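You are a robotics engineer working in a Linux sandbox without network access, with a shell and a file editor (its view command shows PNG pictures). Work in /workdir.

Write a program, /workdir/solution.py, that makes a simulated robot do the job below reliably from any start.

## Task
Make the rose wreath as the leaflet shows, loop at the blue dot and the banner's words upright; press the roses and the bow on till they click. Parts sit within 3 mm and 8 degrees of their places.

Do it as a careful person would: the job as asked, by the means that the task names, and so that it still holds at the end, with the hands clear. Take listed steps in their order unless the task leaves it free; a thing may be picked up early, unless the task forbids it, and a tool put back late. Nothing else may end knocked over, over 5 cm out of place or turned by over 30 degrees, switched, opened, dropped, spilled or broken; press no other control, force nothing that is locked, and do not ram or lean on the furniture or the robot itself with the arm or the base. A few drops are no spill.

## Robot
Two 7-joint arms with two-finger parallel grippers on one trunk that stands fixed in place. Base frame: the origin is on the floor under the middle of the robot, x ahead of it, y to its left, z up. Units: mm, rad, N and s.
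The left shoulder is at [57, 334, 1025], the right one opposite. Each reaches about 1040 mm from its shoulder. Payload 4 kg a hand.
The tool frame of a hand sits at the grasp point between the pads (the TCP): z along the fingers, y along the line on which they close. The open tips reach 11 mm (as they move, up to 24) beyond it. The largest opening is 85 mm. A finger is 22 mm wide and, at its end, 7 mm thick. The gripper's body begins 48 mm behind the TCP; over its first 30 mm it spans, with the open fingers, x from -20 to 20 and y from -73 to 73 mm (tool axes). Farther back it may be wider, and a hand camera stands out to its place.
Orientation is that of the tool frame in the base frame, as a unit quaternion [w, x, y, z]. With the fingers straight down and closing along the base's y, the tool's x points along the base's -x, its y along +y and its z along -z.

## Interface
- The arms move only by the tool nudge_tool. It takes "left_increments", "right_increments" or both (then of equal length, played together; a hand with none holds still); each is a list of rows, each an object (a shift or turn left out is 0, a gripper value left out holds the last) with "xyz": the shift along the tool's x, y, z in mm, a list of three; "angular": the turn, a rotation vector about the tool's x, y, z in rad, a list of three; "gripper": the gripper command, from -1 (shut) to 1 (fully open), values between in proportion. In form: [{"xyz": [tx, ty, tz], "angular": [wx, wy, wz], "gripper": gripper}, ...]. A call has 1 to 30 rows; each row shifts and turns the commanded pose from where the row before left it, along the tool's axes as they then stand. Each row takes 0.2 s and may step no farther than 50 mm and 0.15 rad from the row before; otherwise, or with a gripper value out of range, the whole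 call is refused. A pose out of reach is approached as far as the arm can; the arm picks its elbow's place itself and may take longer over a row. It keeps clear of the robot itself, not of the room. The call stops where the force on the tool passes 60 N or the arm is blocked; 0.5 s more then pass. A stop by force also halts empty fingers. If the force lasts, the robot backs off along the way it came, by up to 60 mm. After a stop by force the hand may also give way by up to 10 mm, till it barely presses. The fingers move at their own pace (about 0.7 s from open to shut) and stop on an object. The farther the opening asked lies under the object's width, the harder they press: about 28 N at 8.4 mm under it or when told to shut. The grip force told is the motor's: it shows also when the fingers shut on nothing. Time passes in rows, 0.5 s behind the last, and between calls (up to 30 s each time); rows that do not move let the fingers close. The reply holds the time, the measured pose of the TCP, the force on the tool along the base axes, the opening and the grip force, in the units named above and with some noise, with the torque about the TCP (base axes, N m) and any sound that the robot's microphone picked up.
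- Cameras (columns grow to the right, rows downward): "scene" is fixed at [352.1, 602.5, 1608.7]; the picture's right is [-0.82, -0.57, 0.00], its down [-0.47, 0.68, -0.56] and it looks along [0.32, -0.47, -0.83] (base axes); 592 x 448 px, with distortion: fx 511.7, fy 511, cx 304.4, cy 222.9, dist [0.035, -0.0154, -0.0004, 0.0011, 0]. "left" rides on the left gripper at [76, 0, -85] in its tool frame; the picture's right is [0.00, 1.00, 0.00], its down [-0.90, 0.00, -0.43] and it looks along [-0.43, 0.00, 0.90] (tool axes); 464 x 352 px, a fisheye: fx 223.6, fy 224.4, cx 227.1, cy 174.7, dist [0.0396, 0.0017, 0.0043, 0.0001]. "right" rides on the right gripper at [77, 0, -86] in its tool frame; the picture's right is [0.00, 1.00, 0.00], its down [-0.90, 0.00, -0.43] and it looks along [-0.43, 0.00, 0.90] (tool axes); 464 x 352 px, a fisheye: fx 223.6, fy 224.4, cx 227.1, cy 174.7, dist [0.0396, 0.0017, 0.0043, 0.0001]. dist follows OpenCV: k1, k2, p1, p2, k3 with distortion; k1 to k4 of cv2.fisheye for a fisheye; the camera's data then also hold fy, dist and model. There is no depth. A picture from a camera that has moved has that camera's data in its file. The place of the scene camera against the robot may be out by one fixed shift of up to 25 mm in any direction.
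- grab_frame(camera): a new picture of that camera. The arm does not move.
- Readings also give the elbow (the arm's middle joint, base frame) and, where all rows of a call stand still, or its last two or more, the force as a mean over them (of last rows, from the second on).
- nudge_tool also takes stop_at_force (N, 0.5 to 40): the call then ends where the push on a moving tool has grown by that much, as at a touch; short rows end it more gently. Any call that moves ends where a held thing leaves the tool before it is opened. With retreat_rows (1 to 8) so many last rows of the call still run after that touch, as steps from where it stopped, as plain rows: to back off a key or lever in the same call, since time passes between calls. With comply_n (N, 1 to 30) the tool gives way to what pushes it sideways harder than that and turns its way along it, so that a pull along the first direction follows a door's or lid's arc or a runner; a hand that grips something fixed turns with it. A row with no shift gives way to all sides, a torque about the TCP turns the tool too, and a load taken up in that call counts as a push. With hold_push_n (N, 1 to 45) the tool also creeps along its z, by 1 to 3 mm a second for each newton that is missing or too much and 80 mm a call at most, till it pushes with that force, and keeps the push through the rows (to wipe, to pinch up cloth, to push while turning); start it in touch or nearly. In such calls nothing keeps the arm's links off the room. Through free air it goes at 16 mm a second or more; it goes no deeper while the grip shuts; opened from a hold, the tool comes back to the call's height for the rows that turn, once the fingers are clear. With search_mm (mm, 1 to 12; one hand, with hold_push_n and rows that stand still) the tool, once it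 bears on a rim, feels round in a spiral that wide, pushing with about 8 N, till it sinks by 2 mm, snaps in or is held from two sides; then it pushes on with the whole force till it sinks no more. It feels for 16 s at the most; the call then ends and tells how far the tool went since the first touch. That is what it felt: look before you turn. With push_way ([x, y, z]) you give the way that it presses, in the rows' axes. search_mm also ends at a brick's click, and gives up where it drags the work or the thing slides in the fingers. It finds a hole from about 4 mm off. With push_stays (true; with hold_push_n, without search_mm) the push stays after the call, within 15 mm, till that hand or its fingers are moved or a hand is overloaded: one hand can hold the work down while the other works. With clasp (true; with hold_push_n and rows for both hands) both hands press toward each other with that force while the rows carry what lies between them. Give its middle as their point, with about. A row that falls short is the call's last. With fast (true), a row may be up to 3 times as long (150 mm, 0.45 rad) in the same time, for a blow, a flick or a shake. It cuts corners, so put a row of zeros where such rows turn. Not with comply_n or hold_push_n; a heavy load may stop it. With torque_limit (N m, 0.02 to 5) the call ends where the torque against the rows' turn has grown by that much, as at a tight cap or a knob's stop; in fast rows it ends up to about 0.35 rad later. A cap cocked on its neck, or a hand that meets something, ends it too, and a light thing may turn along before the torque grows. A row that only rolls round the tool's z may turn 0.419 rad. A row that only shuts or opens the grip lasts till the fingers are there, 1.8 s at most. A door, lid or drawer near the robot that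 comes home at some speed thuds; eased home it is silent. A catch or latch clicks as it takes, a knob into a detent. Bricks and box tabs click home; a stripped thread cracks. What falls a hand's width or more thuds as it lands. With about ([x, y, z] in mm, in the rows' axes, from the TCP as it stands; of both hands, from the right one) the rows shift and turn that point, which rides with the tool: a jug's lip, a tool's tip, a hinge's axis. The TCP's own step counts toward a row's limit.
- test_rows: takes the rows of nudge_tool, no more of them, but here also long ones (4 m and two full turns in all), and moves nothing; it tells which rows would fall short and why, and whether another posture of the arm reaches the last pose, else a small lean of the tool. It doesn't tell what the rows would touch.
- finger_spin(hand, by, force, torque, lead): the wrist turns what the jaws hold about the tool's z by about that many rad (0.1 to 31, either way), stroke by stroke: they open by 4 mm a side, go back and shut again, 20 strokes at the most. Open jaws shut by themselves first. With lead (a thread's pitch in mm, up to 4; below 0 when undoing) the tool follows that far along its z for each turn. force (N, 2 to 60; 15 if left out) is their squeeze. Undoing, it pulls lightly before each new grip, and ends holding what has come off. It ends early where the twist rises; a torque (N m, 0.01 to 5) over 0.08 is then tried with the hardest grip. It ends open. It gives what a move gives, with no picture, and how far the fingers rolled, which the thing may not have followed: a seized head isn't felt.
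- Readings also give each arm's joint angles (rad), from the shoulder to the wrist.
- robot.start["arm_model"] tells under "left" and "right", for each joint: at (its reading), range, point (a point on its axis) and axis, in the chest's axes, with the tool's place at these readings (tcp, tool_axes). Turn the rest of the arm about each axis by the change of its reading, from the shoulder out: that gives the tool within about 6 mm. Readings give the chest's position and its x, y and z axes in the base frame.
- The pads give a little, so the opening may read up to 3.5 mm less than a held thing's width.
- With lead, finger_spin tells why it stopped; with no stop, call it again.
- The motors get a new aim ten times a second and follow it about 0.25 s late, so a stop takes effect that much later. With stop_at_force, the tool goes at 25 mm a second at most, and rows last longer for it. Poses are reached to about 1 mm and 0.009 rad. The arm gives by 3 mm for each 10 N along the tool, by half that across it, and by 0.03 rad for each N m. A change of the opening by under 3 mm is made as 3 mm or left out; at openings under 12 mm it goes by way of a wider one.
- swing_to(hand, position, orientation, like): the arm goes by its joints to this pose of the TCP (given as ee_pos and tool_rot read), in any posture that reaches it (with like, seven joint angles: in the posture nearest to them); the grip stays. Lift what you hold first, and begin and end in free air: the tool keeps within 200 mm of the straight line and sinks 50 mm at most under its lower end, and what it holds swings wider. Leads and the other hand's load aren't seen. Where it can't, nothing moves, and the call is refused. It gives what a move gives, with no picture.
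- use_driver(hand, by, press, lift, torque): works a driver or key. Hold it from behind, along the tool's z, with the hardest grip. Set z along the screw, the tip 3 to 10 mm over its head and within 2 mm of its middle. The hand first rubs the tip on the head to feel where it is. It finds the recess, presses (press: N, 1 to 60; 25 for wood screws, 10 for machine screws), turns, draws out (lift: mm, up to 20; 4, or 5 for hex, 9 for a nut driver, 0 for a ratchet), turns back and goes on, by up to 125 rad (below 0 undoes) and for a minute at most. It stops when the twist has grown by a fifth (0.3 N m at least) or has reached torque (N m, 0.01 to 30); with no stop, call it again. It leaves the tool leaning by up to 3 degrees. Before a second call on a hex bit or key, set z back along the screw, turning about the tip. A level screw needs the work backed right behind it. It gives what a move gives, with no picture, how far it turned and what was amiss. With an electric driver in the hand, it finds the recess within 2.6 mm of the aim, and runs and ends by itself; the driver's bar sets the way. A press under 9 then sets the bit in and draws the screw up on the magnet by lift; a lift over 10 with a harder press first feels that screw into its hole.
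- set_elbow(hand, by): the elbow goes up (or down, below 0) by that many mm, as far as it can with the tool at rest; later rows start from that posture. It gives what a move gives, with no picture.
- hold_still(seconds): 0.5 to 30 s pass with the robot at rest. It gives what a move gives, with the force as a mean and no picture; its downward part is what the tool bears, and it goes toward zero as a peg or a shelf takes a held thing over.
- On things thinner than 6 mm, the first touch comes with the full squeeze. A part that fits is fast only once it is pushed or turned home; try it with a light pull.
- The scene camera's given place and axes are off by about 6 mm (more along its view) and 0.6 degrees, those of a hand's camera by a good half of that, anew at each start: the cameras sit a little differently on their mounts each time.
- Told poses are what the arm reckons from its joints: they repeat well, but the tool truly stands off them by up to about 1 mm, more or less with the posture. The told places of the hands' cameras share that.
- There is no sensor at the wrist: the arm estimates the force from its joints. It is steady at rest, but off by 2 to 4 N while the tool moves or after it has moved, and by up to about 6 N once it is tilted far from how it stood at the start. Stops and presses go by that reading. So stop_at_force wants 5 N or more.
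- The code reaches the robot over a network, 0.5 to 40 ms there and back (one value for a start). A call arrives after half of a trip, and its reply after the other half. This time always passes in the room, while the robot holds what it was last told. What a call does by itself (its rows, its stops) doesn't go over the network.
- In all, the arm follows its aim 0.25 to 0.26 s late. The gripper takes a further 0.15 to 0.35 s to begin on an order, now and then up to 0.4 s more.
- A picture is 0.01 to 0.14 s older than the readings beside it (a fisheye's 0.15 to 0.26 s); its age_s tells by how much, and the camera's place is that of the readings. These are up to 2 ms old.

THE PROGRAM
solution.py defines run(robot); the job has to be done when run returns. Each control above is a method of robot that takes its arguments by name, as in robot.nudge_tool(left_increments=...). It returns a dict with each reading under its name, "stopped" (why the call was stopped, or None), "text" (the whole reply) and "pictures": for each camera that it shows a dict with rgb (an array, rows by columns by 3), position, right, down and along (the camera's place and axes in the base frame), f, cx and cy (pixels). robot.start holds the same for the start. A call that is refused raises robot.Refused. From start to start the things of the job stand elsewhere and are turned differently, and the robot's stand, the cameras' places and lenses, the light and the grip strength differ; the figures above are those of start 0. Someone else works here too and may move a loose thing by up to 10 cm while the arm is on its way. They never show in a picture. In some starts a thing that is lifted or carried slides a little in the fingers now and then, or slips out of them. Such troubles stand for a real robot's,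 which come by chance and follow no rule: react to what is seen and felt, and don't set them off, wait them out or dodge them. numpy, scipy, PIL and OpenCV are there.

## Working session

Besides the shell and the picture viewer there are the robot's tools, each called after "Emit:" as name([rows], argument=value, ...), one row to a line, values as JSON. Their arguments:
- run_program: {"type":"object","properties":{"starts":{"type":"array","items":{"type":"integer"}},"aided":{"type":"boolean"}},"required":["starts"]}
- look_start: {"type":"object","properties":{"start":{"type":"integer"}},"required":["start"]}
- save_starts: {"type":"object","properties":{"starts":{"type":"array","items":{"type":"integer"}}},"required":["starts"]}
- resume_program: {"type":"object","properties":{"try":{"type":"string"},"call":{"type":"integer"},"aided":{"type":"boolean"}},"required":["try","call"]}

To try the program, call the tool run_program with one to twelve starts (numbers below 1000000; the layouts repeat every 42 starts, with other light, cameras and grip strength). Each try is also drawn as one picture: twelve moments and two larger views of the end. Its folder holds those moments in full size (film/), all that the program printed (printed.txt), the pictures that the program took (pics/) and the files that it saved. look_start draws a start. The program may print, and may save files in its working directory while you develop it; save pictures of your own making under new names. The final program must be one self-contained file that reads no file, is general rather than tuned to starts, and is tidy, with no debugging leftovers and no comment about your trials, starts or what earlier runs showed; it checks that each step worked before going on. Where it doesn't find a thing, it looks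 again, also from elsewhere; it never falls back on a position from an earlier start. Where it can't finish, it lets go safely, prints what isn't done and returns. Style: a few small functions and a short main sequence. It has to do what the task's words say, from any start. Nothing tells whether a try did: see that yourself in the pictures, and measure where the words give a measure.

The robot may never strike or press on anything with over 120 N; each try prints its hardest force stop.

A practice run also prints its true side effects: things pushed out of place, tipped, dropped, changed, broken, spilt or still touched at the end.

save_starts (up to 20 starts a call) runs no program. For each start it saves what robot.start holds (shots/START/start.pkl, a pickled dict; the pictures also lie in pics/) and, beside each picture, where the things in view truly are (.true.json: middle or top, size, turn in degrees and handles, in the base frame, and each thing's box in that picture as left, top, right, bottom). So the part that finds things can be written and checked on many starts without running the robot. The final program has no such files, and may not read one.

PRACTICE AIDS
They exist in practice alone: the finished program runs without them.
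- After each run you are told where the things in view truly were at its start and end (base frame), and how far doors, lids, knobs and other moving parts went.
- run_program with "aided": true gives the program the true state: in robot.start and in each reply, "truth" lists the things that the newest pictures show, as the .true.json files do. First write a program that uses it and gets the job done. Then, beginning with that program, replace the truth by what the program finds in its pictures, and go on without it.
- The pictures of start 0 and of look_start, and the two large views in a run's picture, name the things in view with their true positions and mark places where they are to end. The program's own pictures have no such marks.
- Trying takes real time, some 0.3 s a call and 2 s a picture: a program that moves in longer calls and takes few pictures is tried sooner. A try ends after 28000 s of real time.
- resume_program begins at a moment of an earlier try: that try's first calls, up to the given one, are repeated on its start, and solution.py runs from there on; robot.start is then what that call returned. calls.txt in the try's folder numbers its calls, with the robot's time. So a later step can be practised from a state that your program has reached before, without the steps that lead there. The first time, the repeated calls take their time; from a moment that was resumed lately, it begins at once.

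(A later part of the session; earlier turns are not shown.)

```bash
cd /workdir && ls && wc -l p/* && cat p/1_base.py p/2_view.py p/3_kinds.py
```

```text
base0.py
bowhull.npy
build.sh
cal.pkl
cal32.pkl
cal32b.pkl
calib0.py
cam.py
crops.py
data.py
dev.py
ed.py
fitbow.py
hooks.py
hull.py
lf.py
mont.py
ov.py
p
pics
reach.py
runs
shots
solution.py
src
st.py
start0
t1.py
t10.py
t11.py
t12.py
t13.py
t14.py
t15.py
t16.py
t17.py
t18.py
t19.py
t2.py
t20.py
t21.py
t3.py
t4.py
t5.py
t6.py
t7.py
t8.py
t9.py
tab.py
v
vf.py
  102 p/1_base.py
  116 p/2_view.py
   79 p/3_kinds.py
  109 p/4_fit.py
  111 p/5_hoop.py
  146 p/6_arm.py
  446 p/7_job.py
   12 p/9_main.py
 1121 total
from itertools import product

import cv2
import numpy as np
from scipy import ndimage
from scipy.optimize import least_squares
from scipy.spatial.transform import Rotation

TABLE, BOARD, HOOP_TOP, PEG_TOP = 750., 756., 760., 780.5
HOOP_OUT, HOOP_IN, PEG_CIRCLE, DOT = 114., 70.8, 92., 11.7
SHOULDER = {'left': np.array([60., 330., 1025.]), 'right': np.array([60., -330., 1025.])}
UP = np.array([0., 0., 1.])
DOWN = np.diag([-1., 1., -1.])
ELBOW_UP = [-.4, .5, -.9, 1.5, .4, 1.4, 2.5]
CAMERA_AT = np.array([76.8, 0., -85.5])
CAMERA_AXES = Rotation.from_euler('zy', [90, -25.485], degrees=True).as_matrix()


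class Trouble(Exception):
    """A step did not go as expected."""


# ---------------------------------------------------------------- geometry

def frame(at=(0, 0, 0), axes=np.eye(3)):
    pose = np.eye(4)
    pose[:3, :3], pose[:3, 3] = axes, at
    return pose


def turn(axis, degrees):
    i, j = {'x': (1, 2), 'y': (2, 0), 'z': (0, 1)}[axis]
    c, s = np.cos(np.radians(degrees)), np.sin(np.radians(degrees))
    pose = np.eye(4)
    pose[[i, i, j, j], [i, j, i, j]] = c, -s, s, c
    return pose


def carry(pose, points):
    return points @ np.swapaxes(pose[..., :3, :3], -1, -2) + (pose[:3, 3] if pose.ndim == 2 else pose[..., None, :3, 3])


def raised(pose, by):
    return frame(by * UP) @ pose


def tool_pose(at, heading, tilt=0, lean=0):
    """Fingers down, turned to a heading, tilted about their closing line and leant across it."""
    return frame(at) @ turn('z', heading) @ turn('y', -tilt) @ turn('x', lean) @ frame(axes=DOWN)


def unit(degrees):
    a = np.radians(degrees)
    return np.stack([np.cos(a), np.sin(a), 0 * a], -1)


def heading_of(v):
    return np.degrees(np.arctan2(v[..., 1], v[..., 0]))


def slant_of(pose):
    return np.degrees(np.arccos(np.clip(pose[..., 2, 2], -1, 1)))


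def wrapped(degrees, period=360):
    return (degrees + period / 2) % period - period / 2


def angle_between(a, b):
    return np.degrees(np.arccos(np.clip(((a * b)[..., :3, :3].sum((-1, -2)) - 1) / 2, -1, 1)))


def apart(a, b):
    return np.linalg.norm((np.asarray(a) - b)[..., :2], axis=-1)


def box(xs, ys, zs):
    return np.array(list(product(xs, ys, zs)), float)


def lathe(*rings):
    return np.concatenate([r * unit(np.arange(0, 360, 20.)) + z * UP for r, z in rings])


def level_grid(low, high, z, step):
    x, y = np.meshgrid(np.arange(low[0], high[0], step), np.arange(low[1], high[1], step), indexing='ij')
    return np.stack([x, y, np.full_like(x, z)], -1)


def tip_reach(opening):
    return np.interp(opening, [0, 16, 30, 44, 60, 85], [24.1, 24.3, 23.6, 22.1, 18.9, 10.8])


def finger_pieces(opening):
    """Convex pieces that hold the fingers, in the tool frame."""
    y, z = opening / 2, tip_reach(opening)
    one = [box((-11, 11), (y, y + 7), (z - 38, z)),
           np.r_[box((-8, 8), (y + 6, y + 12), (z - 7,)), box((-13, 13), (y + 4, y + 19), (z - 44,))],
           np.r_[box((-15, 15), (y + 3, y + 36), (z - 46,)), box((-19, 19), (7, 52 + y / 2), (-72,))]]
    return one + [piece * [1, -1, 1] for piece in one]


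# ---------------------------------------------------------------- pictures

def ramp(value, low, high):
    return np.clip((value - low) / (high - low), 0, 1)


def fill(image, pixels, value):
    cv2.fillConvexPoly(image, cv2.convexHull(np.int32(pixels * 16)), value, cv2.LINE_8, 4)


class View:
    """One picture of a hand camera, with the means to go between pixels and places."""

    def __init__(self, picture, opening):
        self.raw = picture['rgb'].astype(np.float32)
        self.focal = np.array([picture['f'], picture['fy']])
        self.centre = np.array([picture['cx'], picture['cy']])
        self.dist, self.opening = picture['dist'], opening
        axes = np.array([picture['right'], picture['down'], picture['along']]).T
        self.tool = frame(picture['position'], Rotation.from_matrix(axes @ CAMERA_AXES.T).as_matrix()) @ frame(-CAMERA_AT)
        self.correct(np.zeros(6), np.ones(3))

    def mount(self, error):
        """Applies the error of the camera's mount: three shifts in mm and three turns in 1/100 rad."""
        self.at = carry(self.tool, CAMERA_AT + error[:3])
        self.axes = self.tool[:3, :3] @ Rotation.from_rotvec(error[3:] / 100).as_matrix() @ CAMERA_AXES
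        return self

    def correct(self, error, gains):
        self.mount(error)
        self.rgb, self.masks, self.taken = self.raw * np.float32(gains), {}, {}
        v, u = np.indices(self.raw.shape[:2])
        hidden = np.uint8((np.hypot(u - self.centre[0], v - self.centre[1]) > 240) | (v > 305))
        for piece in finger_pieces(self.opening):
            fill(hidden, self.pixels(carry(self.tool, piece)), 1)
        hidden[[0, -1]] = hidden[:, [0, -1]] = 1
        self.open = np.float32(1 - cv2.dilate(hidden, np.ones((5, 5))))
        return self

    def stretch(self, angle):
        return np.polyval([*self.dist[::-1], 1], angle * angle)

    def pixels(self, points):
        q = (points - self.at) @ self.axes
        r = np.hypot(q[..., :1], q[..., 1:2]) + 1e-9
        angle = np.minimum(np.arctan2(r, q[..., 2:]), 1.5)
        return self.centre + self.focal * q[..., :2] * angle * self.stretch(angle) / r

    def on_level(self, pixels, z):
        q = (pixels - self.centre) / self.focal
        angle = r = np.hypot(q[..., :1], q[..., 1:]) + 1e-9
        for _ in range(5):
            angle = r / self.stretch(angle)
        ray = np.concatenate([q / r * np.sin(angle), np.cos(angle)], -1) @ self.axes.T
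        return self.at + ray * (z - self.at[2]) / ray[..., 2:]

    def sample(self, image, points):
        uv = np.float32(self.pixels(points))
        flat = uv.reshape(-1, uv.shape[-2], 2)
        return cv2.remap(image, flat[..., 0], flat[..., 1], cv2.INTER_LINEAR).reshape(uv.shape[:-1] + image.shape[2:])

    def disregard(self, kind, pose):
        """Marks where a known part shows, so that its colours are not taken for another part's."""
        pixels = self.pixels(carry(pose, kind.points))
        for span, index in kind.spans:
            if index is not None:
                fill(self.taken.setdefault(kind.colours[index], np.zeros_like(self.open)), pixels[span], 1)

    def clear(self, colour):
        """Where a colour can tell something of a loose part."""
        return self.open * (1 - cv2.dilate(self.taken.get(colour, 0 * self.open), disc(9)))

    def mask(self, colour):
        """How much each pixel has of a colour, from 0 to 1."""
        if colour not in self.masks:
            red, green, blue = np.moveaxis(cv2.GaussianBlur(self.rgb, (0, 0), .7), -1, 0)
            light = red + green + blue + 6
            self.masks[colour] = np.float32(COLOURS[colour]((red - green) / light, (blue - green) / light, np.log(light)))
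        return self.masks[colour]


def disc(size):
    return cv2.getStructuringElement(cv2.MORPH_ELLIPSE, (size, size))


def closed(image, kernel):
    return cv2.morphologyEx(image, cv2.MORPH_CLOSE, kernel)


def opened(image, kernel):
    return cv2.morphologyEx(image, cv2.MORPH_OPEN, kernel)


def white_petals(a, b, light):
    """They have the table's hue, but are full of edges, and either darker than the table or amid the board."""
    hue = ramp(a - b, .21, .15) * ramp(abs(a - .04), .07, .04) * ramp(b, -.03, -.05)
    edges = cv2.erode(closed(cv2.GaussianBlur(np.hypot(*np.gradient(light)), (0, 0), 1), disc(15)), disc(5))
    dark = ramp(light - np.percentile(light, 90), -.2, -.5)
    amid = closed(opened(COLOURS['board'](a, b, light), disc(7)), np.ones((61, 61)))
    return opened(closed(hue * ramp(edges, .012, .028) * np.maximum(dark, amid), disc(5)), disc(7))


# a and b are the shares by which red and blue exceed green, light is the logarithm of the brightness
COLOURS = {
    'green': lambda a, b, light: ramp(a, .01, -.08) * ramp(b, -.03, -.07),
    'blue': lambda a, b, light: ramp(b - a, -.04, .12) * ramp(b, -.08, -.03),
    'yellow': lambda a, b, light: ramp(b, -.13, -.21) * ramp(a, 0, .04),
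    'reddish': lambda a, b, light: ramp(a + b, .02, .09) * ramp(a, .03, .07),
    'deep red': lambda a, b, light: ramp(a, .26, .34),
    'white': white_petals,
    'paper': lambda a, b, light: ramp(b, -.055, -.038) * ramp(a, -.05, -.02) * ramp(a, .10, .06),
    'table': lambda a, b, light: ramp(a - b, .18, .15) * ramp(light - np.percentile(light, 90), -1., -.8),
    'board': lambda a, b, light: ramp(abs(a - .13), .06, .04) * ramp(abs(b + .12), .055, .04),
}


# ---------------------------------------------------------------- the parts

class Kind:
    """A sort of part. Its frame has the origin under its hole, z up and y along the line on which the fingers close.

    pieces: convex point sets, each with the index of its colour (None for a hole)
    period: the turn after which it looks the same; headings: the turns at which it can be held or put on
    contact, depth: how high it is held and how far the finger tips go past that
    gap, squeeze: the opening to come down with, and the ones to close to till the grip is firm
    give: a tilt and a lean of the hand against the part that are still comfortable
    seat, twist: its height on the wreath and its turn from the peg's radius; top: where it is pressed, if it clicks
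    """

    def __init__(self, name, colours, pieces, *, period, headings, contact, depth, gap, squeeze, give, seat, twist, top=None):
        self.name, self.colours, self.period, self.headings = name, colours, period, headings
        self.contact, self.depth, self.gap, self.squeeze, self.give = contact * UP, depth, gap, squeeze, give
        self.seat, self.twist, self.top = seat, twist, top
        self.points = np.concatenate([points for points, _ in pieces])
        ends = np.cumsum([0] + [len(points) for points, _ in pieces])
        self.spans = [(slice(a, b), index) for a, b, (_, index) in zip(ends, ends[1:], pieces)]

    def footprint(self, heading, step):
        """The part seen from above, on a grid of that step."""
        half = int(np.abs(self.points).max() / step) + 6
        image = np.zeros((2 * half + 1,) * 2, np.uint8)
        for span, index in self.spans:
            if index == 0:
                fill(image, carry(turn('z', heading), self.points[span])[:, 1::-1] / step + half, 1)
        return image


def banner_pieces():
    strips = [(box((x, x + 20.5), (-14, 14), (0, 3)), 0) for x in np.arange(-102.5, 102, 20.5)]
    return strips + [(lathe((3.5, 1.5)) + (x, 0, 0), None) for x in (-90.6, 90.6)]


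def loop_pieces():
    ring = [np.array([r * unit(a + b) + (32.6, 0, z) for b in (0, 30) for r in (8, 13.1) for z in (.7, 2.7)]) for a in range(0, 360, 30)]
    return [(points, 0) for points in [lathe((7.7, 0), (7.7, 10.6)), box((6, 22), (-5, 5), (.7, 2.7))] + ring]


def leaf_pieces():
    blade = np.array([(x, side * y, 6.4) for x, y in ((6, 2), (18.4, 10.8), (28.2, 8.7), (40, 0)) for side in (-1, 1)])
    return [(lathe((7.5, 0), (7.5, 7.4)), 0), (blade, 0), (blade * [-1, 1, 1], 0)]


def rose_pieces():
    petal = np.array([r * unit(a) + 26.1 * UP for r, a in ((10, 0), (24.5, 9), (24.5, -9), (21.9, 28), (21.9, -28))] + [(9, 0, 12)])
    bloom = [lathe((13.5, 10.3), (20.5, 26), (19.5, 28.5), (11.6, 33.1))] + [carry(turn('z', a), petal) for a in range(0, 360, 72)]
    return [(lathe((6.8, 0), (6.8, 10.3)), 1)] + [(points, 0) for points in bloom]


def bow_pieces():
    t = np.linspace(0, np.pi, 9)
    edge = np.c_[29.6 * np.sin(t), 4.5 + 7.1 * np.sin(t), 15.8 + 9.3 * np.sin(2 * t) * np.abs(np.sin(t)) ** 1.2]
    half = [np.r_[edge[i:i + 2], edge[i:i + 2] * [1, -1, 1]] for i in range(8)]
    half.append(carry(turn('z', 23), np.r_[box((-5, 6), (0,), (11.6,)), box((-5, 6), (-34,), (7.7,))]))
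    ribbon = half + [points * [-1, 1, 1] for points in half] + [box((-5.6, 5.6), (-7.2, 7.2), (11, 22.6))]
    return [(lathe((6.8, 0), (6.8, 10.3)), 1)] + [(points, 0) for points in ribbon]


BANNER = Kind('banner', ['paper'], banner_pieces(), period=180, headings=[0], contact=1.5, depth=6, gap=45, squeeze=[26],
              give=(14, 3), seat=760, twist=-90)
LOOP = Kind('loop', ['blue'], loop_pieces(), period=360, headings=[0], contact=6.5, depth=4.5, gap=30, squeeze=[0],
            give=(14, 3), seat=760, twist=0)
LEAF = Kind('leaf pair', ['green'], leaf_pieces(), period=180, headings=[0, 180], contact=4.5, depth=3.5, gap=30, squeeze=[0],
            give=(14, 3), seat=763, twist=20)
BOW = Kind('bow', ['blue', 'green'], bow_pieces(), period=360, headings=[0], contact=18, depth=5, gap=34, squeeze=[19.5, 16.3, 13],
           give=(12, 5), seat=772, twist=-90, top=25)
WHITE, PINK, YELLOW, RED = ROSES = [
    Kind(name + ' rose', [colour, 'green'], rose_pieces(), period=72, headings=range(0, 360, 15), contact=28, depth=16, gap=58,
         squeeze=[46, 42.8, 39.5], give=(25, 0), seat=772, twist=0, top=35.5)
    for name, colour in (('white', 'white'), ('pink', 'reddish'), ('yellow', 'yellow'), ('red', 'reddish'))]

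# The leaflet's steps; pegs count anticlockwise from the blue dot.
STEPS = ([(BANNER, 0), (LOOP, 0)] + [(LEAF, peg) for peg in range(1, 9)]
         + [(WHITE, 1), (WHITE, 6), (PINK, 2), (PINK, 5), (YELLOW, 3), (YELLOW, 8), (RED, 4), (RED, 7), (BOW, 0)])
```

```bash
cd /workdir && cat p/4_fit.py p/5_hoop.py
```

```text
# ---------------------------------------------------------------- finding parts in pictures

class Patch:
    """The piece of a picture round a part, to be compared with the part's outline."""

    def __init__(self, view, kind, pose):
        self.view, self.kind = view, kind
        uv = view.pixels(carry(pose, kind.points))
        self.low = np.clip(uv.min(0) - 16, 0, np.subtract(view.open.shape[::-1], 24)).astype(int)
        high = np.maximum(uv.max(0) + 16, self.low + 16).astype(int)
        window = np.s_[self.low[1]:high[1], self.low[0]:high[0]]
        self.weight = np.dstack([view.clear(colour)[window] * weight for colour, weight in zip(kind.colours, (1, 1.7))])
        self.seen = np.dstack([view.mask(colour)[window] for colour in kind.colours])

    def drawn(self, pose):
        points = carry(pose, self.kind.points)
        uv = (self.view.pixels(points) - self.low) * 3 + 1
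        distance = np.linalg.norm(points - self.view.at, axis=1)
        image = np.zeros(np.multiply(self.seen.shape, (3, 3, 1)), np.uint8)
        for span, index in sorted(self.kind.spans, key=lambda piece: 0 if piece[1] is None else -distance[piece[0]].mean()):
            fill(image, uv[span], (255 * (index == 0), 255 * (index == 1)))
        small = cv2.resize(image, self.seen.shape[1::-1], interpolation=cv2.INTER_AREA)
        return cv2.GaussianBlur(np.float32(small) / 255, (0, 0), .8).reshape(self.seen.shape)

    def residual(self, pose, blur):
        return cv2.GaussianBlur((self.drawn(pose) - self.seen) * self.weight, (0, 0), blur).ravel()

    def misfit(self, pose):
        """How much of the part and its near surroundings disagrees with the picture, as a share of the part."""
        drawn = self.drawn(pose)
        near = cv2.dilate(drawn.sum(-1), np.ones((13, 13)))[..., None] > .5
        return ((((drawn - self.seen) * self.weight) ** 2 * near).sum() + 30) / ((drawn * self.weight).sum() + 30)


def fit(kind, views, pose, slack, blurs=(3, 3, 1.5, 1.5, 1.5, .7, .7, .7)):
    """Moves a pose till the part's outline matches the views; slack is how far off it may be, in mm and degrees about its axes."""
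    patches = [Patch(view, kind, pose) for view in views]
    stiffness = 8 / np.square(slack)

    def posed(x):
        return pose @ frame(kind.contact + x[:3], Rotation.from_rotvec(np.radians(x[3:])).as_matrix()) @ frame(-kind.contact)

    def residual(x, blur):
        return np.concatenate([patch.residual(posed(x), blur) for patch in patches])

    x = np.zeros(6)
    for count, blur in enumerate(blurs):
        steps = np.array([.7, .7, .9, 2, 2, 1.5]) * (-1) ** count
        now = residual(x, blur)
        slope = np.array([(residual(x + step, blur) - now) for step in np.diag(steps)]) / steps[:, None]
        x -= np.clip(np.linalg.solve(slope @ slope.T + np.diag(stiffness), slope @ now + stiffness * x), -5 * abs(steps), 5 * abs(steps))
    return posed(x), max(patch.misfit(posed(x)) for patch in patches)


def drift(before, after, pixel):
    """By how many pixels the pattern round a pixel has moved between two pictures, and how alike they are there."""
    def pattern(view, size):
        light = np.log(cv2.getRectSubPix(view.raw.sum(-1), (size, size), tuple(map(float, pixel))) + 20)
        return np.tanh(15 * (cv2.GaussianBlur(light, (0, 0), 1) - cv2.GaussianBlur(light, (0, 0), 2.5)))

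    _, likeness, _, at = cv2.minMaxLoc(cv2.matchTemplate(pattern(after, 65), pattern(before, 45), cv2.TM_CCOEFF_NORMED))
    return apart(at, 10), likeness


def overlay(views, colour, grid):
    """A colour's map on a level grid, taken mostly from the views that look straight down on each place."""
    total, weights = 0, 1e-9
    for view in views:
        weight = view.sample(view.open, grid) * (100 / np.linalg.norm(grid - view.at, axis=-1)) ** 5
        total, weights = total + weight * view.sample(view.mask(colour), grid), weights + weight
    return np.float32(total / weights)


def sightings(kind, views, centre, reach, step=3.):
    """Rough poses at which the views show something like the part, the likeliest first."""
    grid = level_grid(centre - reach - 110, centre + reach + 110, BOARD + 8 + .6 * kind.contact[2], step)
    seen = overlay(views, kind.colours[0], grid)
    headings = np.arange(0, kind.period, 6 if kind is BANNER else 12)
    scores = []
    for heading in headings:
        inside = kind.footprint(heading, step)
        around = cv2.dilate(inside, np.ones((7, 7))) - inside
        scores.append(cv2.filter2D(seen, -1, inside / inside.sum() - around / around.sum()))
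    score, best = np.max(scores, 0), np.argmax(scores, 0)
    peaks = (score == ndimage.maximum_filter(score, int(50 / step))) & (score > .25) & (np.abs(grid - centre)[..., :2].max(-1) < reach)
    if kind in (PINK, RED):
        peaks &= (cv2.blur(overlay(views, 'deep red', grid), (7, 7)) > .5 * cv2.blur(seen, (7, 7))) == (kind is RED)
    order = np.argsort(-score[peaks])
    return [frame([*at[:2], BOARD + (0 if kind.top else 8)]) @ turn('z', heading)
            for at, heading in zip(grid[peaks][order], headings[best[peaks]][order])]


def postures(kind, pose):
    """The ways in which a part seen at that pose may lie."""
    about = frame(.7 * kind.contact)
    if kind in ROSES:
        return [pose] + [frame([*pose[:2, 3], TABLE + 18]) @ turn('z', a) @ turn('y', 60) @ frame(-22 * UP) for a in range(0, 360, 45)]
    if kind is BOW:
        leans = [turn('x', 0), turn('x', 30), turn('x', -30), turn('y', 30), turn('y', -30), turn('y', 180)]
        return [pose @ about @ turn('z', a) @ lean @ np.linalg.inv(about) for a in (0, 180) for lean in leans]
    return [pose]


def identify(kind, views, pose):
    """The best pose near a sighting, and its misfit."""
    tries = [fit(kind, views, guess, (8, 8, 6, 6, 6, 20), (4, 3, 3, 2, 2)) for guess in postures(kind, pose)]
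    return min(tries, key=lambda found: found[1] + slant_of(found[0]) / 4000)


# ---------------------------------------------------------------- the hoop and the room round it

def hoop_pose(x):
    return frame([x[0], x[1], 0]) @ turn('z', x[2])


def place_of(hoop, kind, peg):
    """Where a part belongs on the wreath."""
    radius = PEG_CIRCLE * np.cos(np.radians(80)) if kind is BANNER else PEG_CIRCLE
    return hoop_pose(hoop) @ turn('z', 40 * peg) @ frame([radius, 0, kind.seat]) @ turn('z', kind.twist)


def spot_hoop(views):
    """Rough place of the hoop: where an outer and an inner circle of edges lie, turned to where the band is bluest."""
    grid = level_grid((330, -420), (980, 420), HOOP_TOP - 2, 3.)
    k = level_grid((-126, -126), (127, 127), 0, 3.)
    r = apart(k, 0) + 1e-6
    ring = np.exp(-(r - HOOP_OUT) ** 2 / 18) / HOOP_OUT - np.exp(-(r - HOOP_IN) ** 2 / 18) / HOOP_IN
    ring /= np.abs(ring).sum()
    score = 0
    for view in views:
        gx, gy = np.gradient(cv2.GaussianBlur(np.log(view.sample(view.raw, grid)[..., 2] + 10), (0, 0), 1))
        size = np.hypot(gx, gy) + .03
        score = score + cv2.filter2D(gx / size, -1, ring * k[..., 0] / r) + cv2.filter2D(gy / size, -1, ring * k[..., 1] / r)
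    centre = grid[np.unravel_index(score.argmax(), score.shape)]
    band = centre + np.linspace(82, 102, 6)[:, None, None] * unit(np.arange(360.))
    blueness = 0
    for view in views:
        red, _, blue = np.moveaxis(view.sample(view.raw, band) + 10, -1, 0)
        blueness = blueness + (view.sample(view.open, band) * np.maximum(0, np.log(blue / red))).mean(0)
    return np.r_[centre[:2], ndimage.gaussian_filter1d(blueness, 5, mode='wrap').argmax()], score.max() / len(views)


def hoop_circles(hoop):
    centre = np.r_[hoop[:2], HOOP_TOP]
    return (centre, HOOP_OUT), (centre, HOOP_IN), (centre + (PEG_CIRCLE + .7) * unit(hoop[2]), DOT)


def edge_pixels(view, centre, radius, reach):
    """Pixels on the outline of the hoop or of the blue dot, near where it is expected; their heights; and pixels per mm there."""
    out = unit(np.arange(0, 360, 6 if radius == DOT else 2))
    rim = centre + radius * out
    out = -out if radius == HOOP_IN else out
    if radius != DOT:
        rim[((view.at - rim) * out).sum(1) > 0, 2] = TABLE
    steps = np.arange(-reach - 2, reach + 2.1, .25)
    along = np.cross(out, UP)[:, None, None] * np.linspace(-1, 1, 5)[:, None, None] * min(1.5, radius / 15)
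    colour = view.sample(view.rgb, rim[:, None, None] + out[:, None, None] * steps[:, None] + along).mean(1) + 3
    red, green, blue = np.moveaxis(colour, -1, 0)
    level = (red - blue) / colour.sum(-1) if radius == DOT else blue / blue.mean(1, keepdims=True)
    slope = ndimage.gaussian_filter1d(level, 2, axis=1, order=1)
    row, peak = np.arange(len(out)), slope[:, 8:-8].argmax(1) + 8
    a, b, c = (slope[row, peak + i] for i in (-1, 0, 1))
    found = rim + out * (steps[peak] + .25 * np.clip(.5 * (a - c) / (a - 2 * b + c - 1e-9), -1, 1))[:, None]
    inside, outside = (np.log(colour[row, peak + i] / green[row, peak + i, None]) for i in (-8, 8))
    good = (b > .01) & (b >= np.maximum(a, c)) & (view.sample(view.open, found) > .9)
    if radius == DOT:
        good &= (inside[:, 2] > inside[:, 0]) & (outside[:, 0] > outside[:, 2])
    else:
        good &= (abs(inside[:, 0] - .2) < .15) & (outside[:, 2] > inside[:, 2] + .08) & (outside[:, 2] < -.12)
    found -= .7 * out * (found[:, 2:] == TABLE)  # the width of the shadow at the foot
    pixels = view.pixels(found)
    return pixels[good], found[good, 2:], apart(view.pixels(found + out), pixels)[good]


def fit_hoop(views, hoop, reaches, calibrate=False):
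    """Fits the hoop's x, y and turn to its edges, and with calibrate also the camera's mount. Tells how many edge points agree."""
    x = np.r_[hoop, np.zeros(6 * calibrate)]
    slack = np.array([5, 5, 1, 6, 6, 6, 1.5, 1.5, 1.5])[:len(x)]

    def gaps(x):
        seen = [view.mount(x[3:]) if calibrate else view for view in views]
        return np.concatenate([(apart(view.on_level(pixels, z), centre) - radius) * scale for view, found in zip(seen, edges)
                               for (pixels, z, scale), (centre, radius) in zip(found, hoop_circles(x))])

    for reach in reaches:
        edges = [[edge_pixels(view, *circle, reach) for circle in hoop_circles(x)] for view in views]
        before = np.r_[x[:3], np.zeros(6 * calibrate)]
        x = least_squares(lambda x: np.r_[gaps(x), (x - before) / slack], x, loss='soft_l1', f_scale=.5).x
        agreeing = (abs(gaps(x)) < .8).sum()
    return x, agreeing


def white_balance(views, hoop):
    """Gains that give the hoop's band its known colour."""
    band = np.r_[hoop[:2], HOOP_TOP] + np.array([80, 105.])[:, None, None] * unit(np.arange(0, 360, 6.))
    colours = np.concatenate([view.sample(view.raw, band)[view.sample(view.open, band) > .9] for view in views]) + 1
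    return np.exp([.17, 0, -.41] - np.median(np.log(colours / colours[:, 1:2]), 0))


class Skyline:
    """How high pale things such as the leaflet may stand: every line of sight that ends on bare wood lowers it."""

    LOW, STEP = np.array([150., -850.]), 8.

    def __init__(self):
        self.grid = level_grid(self.LOW, (1100, 850), 0, self.STEP)
        self.height = np.where(self.grid[..., 0] < 400, TABLE, 1040.)

    def carve(self, view):
        wood = opened(np.uint8((cv2.blur(view.mask('paper'), (5, 5)) < .5) & (view.open > 0)), np.ones((21, 21)))
        labels, _ = ndimage.label(wood)
        wood = np.float32(wood & (np.bincount(labels.ravel()) > 6000)[labels])
        for z in np.arange(TABLE, view.at[2] - 40, 10):
            self.height[(view.sample(wood, self.grid + z * UP) > .9) & (self.height > z)] = z

    def at(self, points):
        index = np.clip(np.round((points[..., :2] - self.LOW) / self.STEP), 0, np.subtract(self.height.shape, 1)).astype(int)
        return self.height[index[..., 0], index[..., 1]]
```

```bash
cd /workdir && cat p/6_arm.py
```

```text
# ---------------------------------------------------------------- the arms

def hand_points(opening):
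    """Points on the outside of the hand and its camera, in the tool frame."""
    y, z = opening / 2, tip_reach(opening)
    return np.r_[box((-11, 11), (-y - 8, y + 8), (z,)), box((-11, 11), (-y - 14, y + 14), (z - 20,)),
                 box((-15, 15), (-y - 34, y + 34), (z - 46,)), box((-20, 20), (-58 - y / 3, 58 + y / 3), (-55,)),
                 box((-42, 42), (-35, 35), (-90, -170)), box((60, 100), (-22, 22), (-66,))]


class Arm:
    def __init__(self, robot, side, skyline):
        self.robot, self.side, self.skyline, self.reply = robot, side, skyline, robot.start
        self.sign = 1 if side == 'left' else -1
        self.error, self.gains = np.zeros(6), np.ones(3)
        self.pose = self.measured()
        self.clicks, self.at_grip, self.survey, self.leads, self.board = 0, None, [], {}, None

    def read(self, name):
        return np.array(self.reply[f'{self.side}_{name}'], float)

    def measured(self):
        return frame(self.read('ee_pos'), Rotation.from_quat(np.roll(self.read('tool_rot'), -1)).as_matrix())

    def wrist(self, pose):
        return pose[..., :3, 3] - 309.5 * pose[..., :3, 2] - SHOULDER[self.side]

    def roll(self, pose):
        """The heading against the arm's own direction, counted so that the last joint works from 25 to 280 degrees."""
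        across = pose[..., :3, 1]
        return (self.sign * (heading_of(across) - 90 - heading_of(self.wrist(pose))) + 27) % 360 - 27

    def heading(self, pose):
        return heading_of(self.wrist(pose)) + self.sign * self.roll(pose)

    def angles(self, pose):
        """The tool's spin, counted the way round that the wrist allows, and its slant about the base's x and y; in degrees."""
        slant = Rotation.align_vectors(-pose[:3, 2], UP)[0]
        spin = heading_of(slant.inv().apply(-pose[:3, 0]))
        return np.r_[self.heading(pose) + wrapped(spin - self.heading(pose)), slant.as_rotvec(degrees=True)[:2]]

    def strain(self, poses, opening, others=(), own=None):
        """How awkward poses are, for reach and for what stands round them; over about 10 is not to be tried."""
        reach = np.linalg.norm(self.wrist(poses) + 30 * UP, axis=-1)
        cost = np.maximum(0, reach - 700) ** 2 / 60 + np.maximum(0, 400 - reach) / 10
        cost += np.maximum(0, abs(self.roll(poses) - 152) - 120) ** 2 / 15 + (slant_of(poses) - 180) ** 2 / 500
        points = carry(poses, hand_points(opening))
        ground = self.skyline.at(points) + 4
        if own is not None:
            ground[apart(points, own) < 42] = TABLE
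        for other in others:
            ground = np.maximum(ground, other[2] - 6 * np.maximum(0, apart(points, other) - 25))
        sunk = np.maximum(ground, TABLE + 25) - points[..., 2]
        sunk[..., :8] = np.where(ground > TABLE + 25, sunk, 0)[..., :8]
        return cost + np.minimum(np.maximum(0, sunk).max(-1), 60) / 2

    def play(self, rows, **options):
        for first in range(0, len(rows), 30):
            self.reply = self.robot.nudge_tool(**{self.side + '_increments': rows[first:first + 30]}, **options)
            self.clicks += 'snap' in str(self.reply.get('heard'))
            if self.reply['stopped'] or 'out of reach' in self.reply['text']:
                self.pose = self.measured()
            if self.reply['stopped']:
                return False
        return True

    def rows(self, pose, step=45.):
        """Rows along a straight line, turning the way round that the wrist allows."""
        first, last = np.r_[self.pose[:3, 3], self.angles(self.pose)], np.r_[pose[:3, 3], self.angles(pose)]
        count = int(max(np.linalg.norm((last - first)[:3]) / step, abs(last - first)[3:].sum() / 8)) + 1
        way = [frame(x[:3], Rotation.from_rotvec([*x[4:], 0], degrees=True).as_matrix()) @ tool_pose([0, 0, 0], x[3])
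               for x in np.linspace(first, last, count + 1)]
        self.pose = pose
        return [{'xyz': step[:3, 3].tolist(), 'angular': Rotation.from_matrix(step[:3, :3]).as_rotvec().tolist()}
                for step in (np.linalg.inv(a) @ b for a, b in zip(way, way[1:]))]

    def go(self, *way, step=45., **options):
        """Goes through poses in free air and makes sure that it got there."""
        if not self.play([row for pose in way for row in self.rows(pose, step)] + [{}, {}], **options):
            raise Trouble(f'the {self.side} arm was stopped: {self.reply["stopped"]}')
        measured = self.measured()
        if np.linalg.norm((measured - way[-1])[:3, 3]) > 5 or angle_between(measured, way[-1]) > 3:
            self.pose = measured
            raise Trouble(f'the {self.side} arm did not get to {way[-1][:3, 3].round()}')
        turned = Rotation.from_matrix(measured[:3, :3] @ self.pose[:3, :3].T).as_rotvec()
        self.pose = frame((.7 * self.pose + .3 * measured)[:3, 3], Rotation.from_rotvec(.3 * turned).as_matrix() @ self.pose[:3, :3])

    def swing(self, pose):
        """Goes to a pose in free air by the joints, into the posture from which the wrist turns farthest."""
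        turned = np.roll(Rotation.from_matrix(pose[:3, :3]).as_quat(), 1)
        try:
            self.reply = self.robot.swing_to(hand=self.side, position=pose[:3, 3].tolist(), orientation=turned.tolist(), like=ELBOW_UP)
            self.pose = self.measured()
        except self.robot.Refused as e:
            note('refused', e)
            pass
        note('swung', self.read('joint angles'))
        self.travel(pose)

    def settle(self, pose):
        """Goes to a pose close by and takes out what the joints leave over."""
        for _ in range(3):
            self.go(pose, step=10)
            if apart(self.read('ee_pos'), pose[:3, 3]) < .4:
                break
            self.pose = frame(self.read('ee_pos'), self.pose[:3, :3])

    def travel(self, pose, height=875.):
        """Up, across at a height of the TCP, and down."""
        way = []
        for end in (self.pose, pose):
            if end[2, 3] < height:
                over = raised(end, height - end[2, 3])
                wrist = self.wrist(over)
                way.append(frame(-max(0, np.linalg.norm(wrist) - 722) * unit(heading_of(wrist))) @ over)
        self.go(*way, pose)

    def feel(self, pose, force, step=5.):
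        """Moves gently toward a pose; tells whether it got there without meeting that force."""
        return self.play(self.rows(pose, step) + [{}], stop_at_force=force)

    def grip(self, opening):
        self.play([{'gripper': opening / 42.5 - 1}, {}])

    def look(self):
        picture = self.robot.grab_frame(camera=self.side)['pictures'][self.side]
        return View(picture, float(self.read('opening'))).correct(self.error, self.gains)

    def look_at(self, target, distance, heading=None, aside=0):
        """Takes a picture of a place from above, at about that heading if one is given; None if it is out of reach."""
        heading = self.heading(self.pose) if heading is None else heading
        eye = CAMERA_AT + distance * np.array([-.17, aside, .985])
        options = [(tool_pose(target, heading + by, tilt) @ frame(-eye), abs(by) / 60) for by in range(-180, 180, 15) for tilt in (0, 10, 20, 30)]
        poses, costs = map(np.array, zip(*options))
        costs += self.strain(poses, self.read('opening'))
        if costs.min() > 12:
            return None
        self.travel(poses[costs.argmin()])
        view = self.look()
        self.skyline.carve(view)
        return view

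    def park(self):
        self.travel(tool_pose([420, 450 * self.sign, 1000], 45 * self.sign), 920)
```

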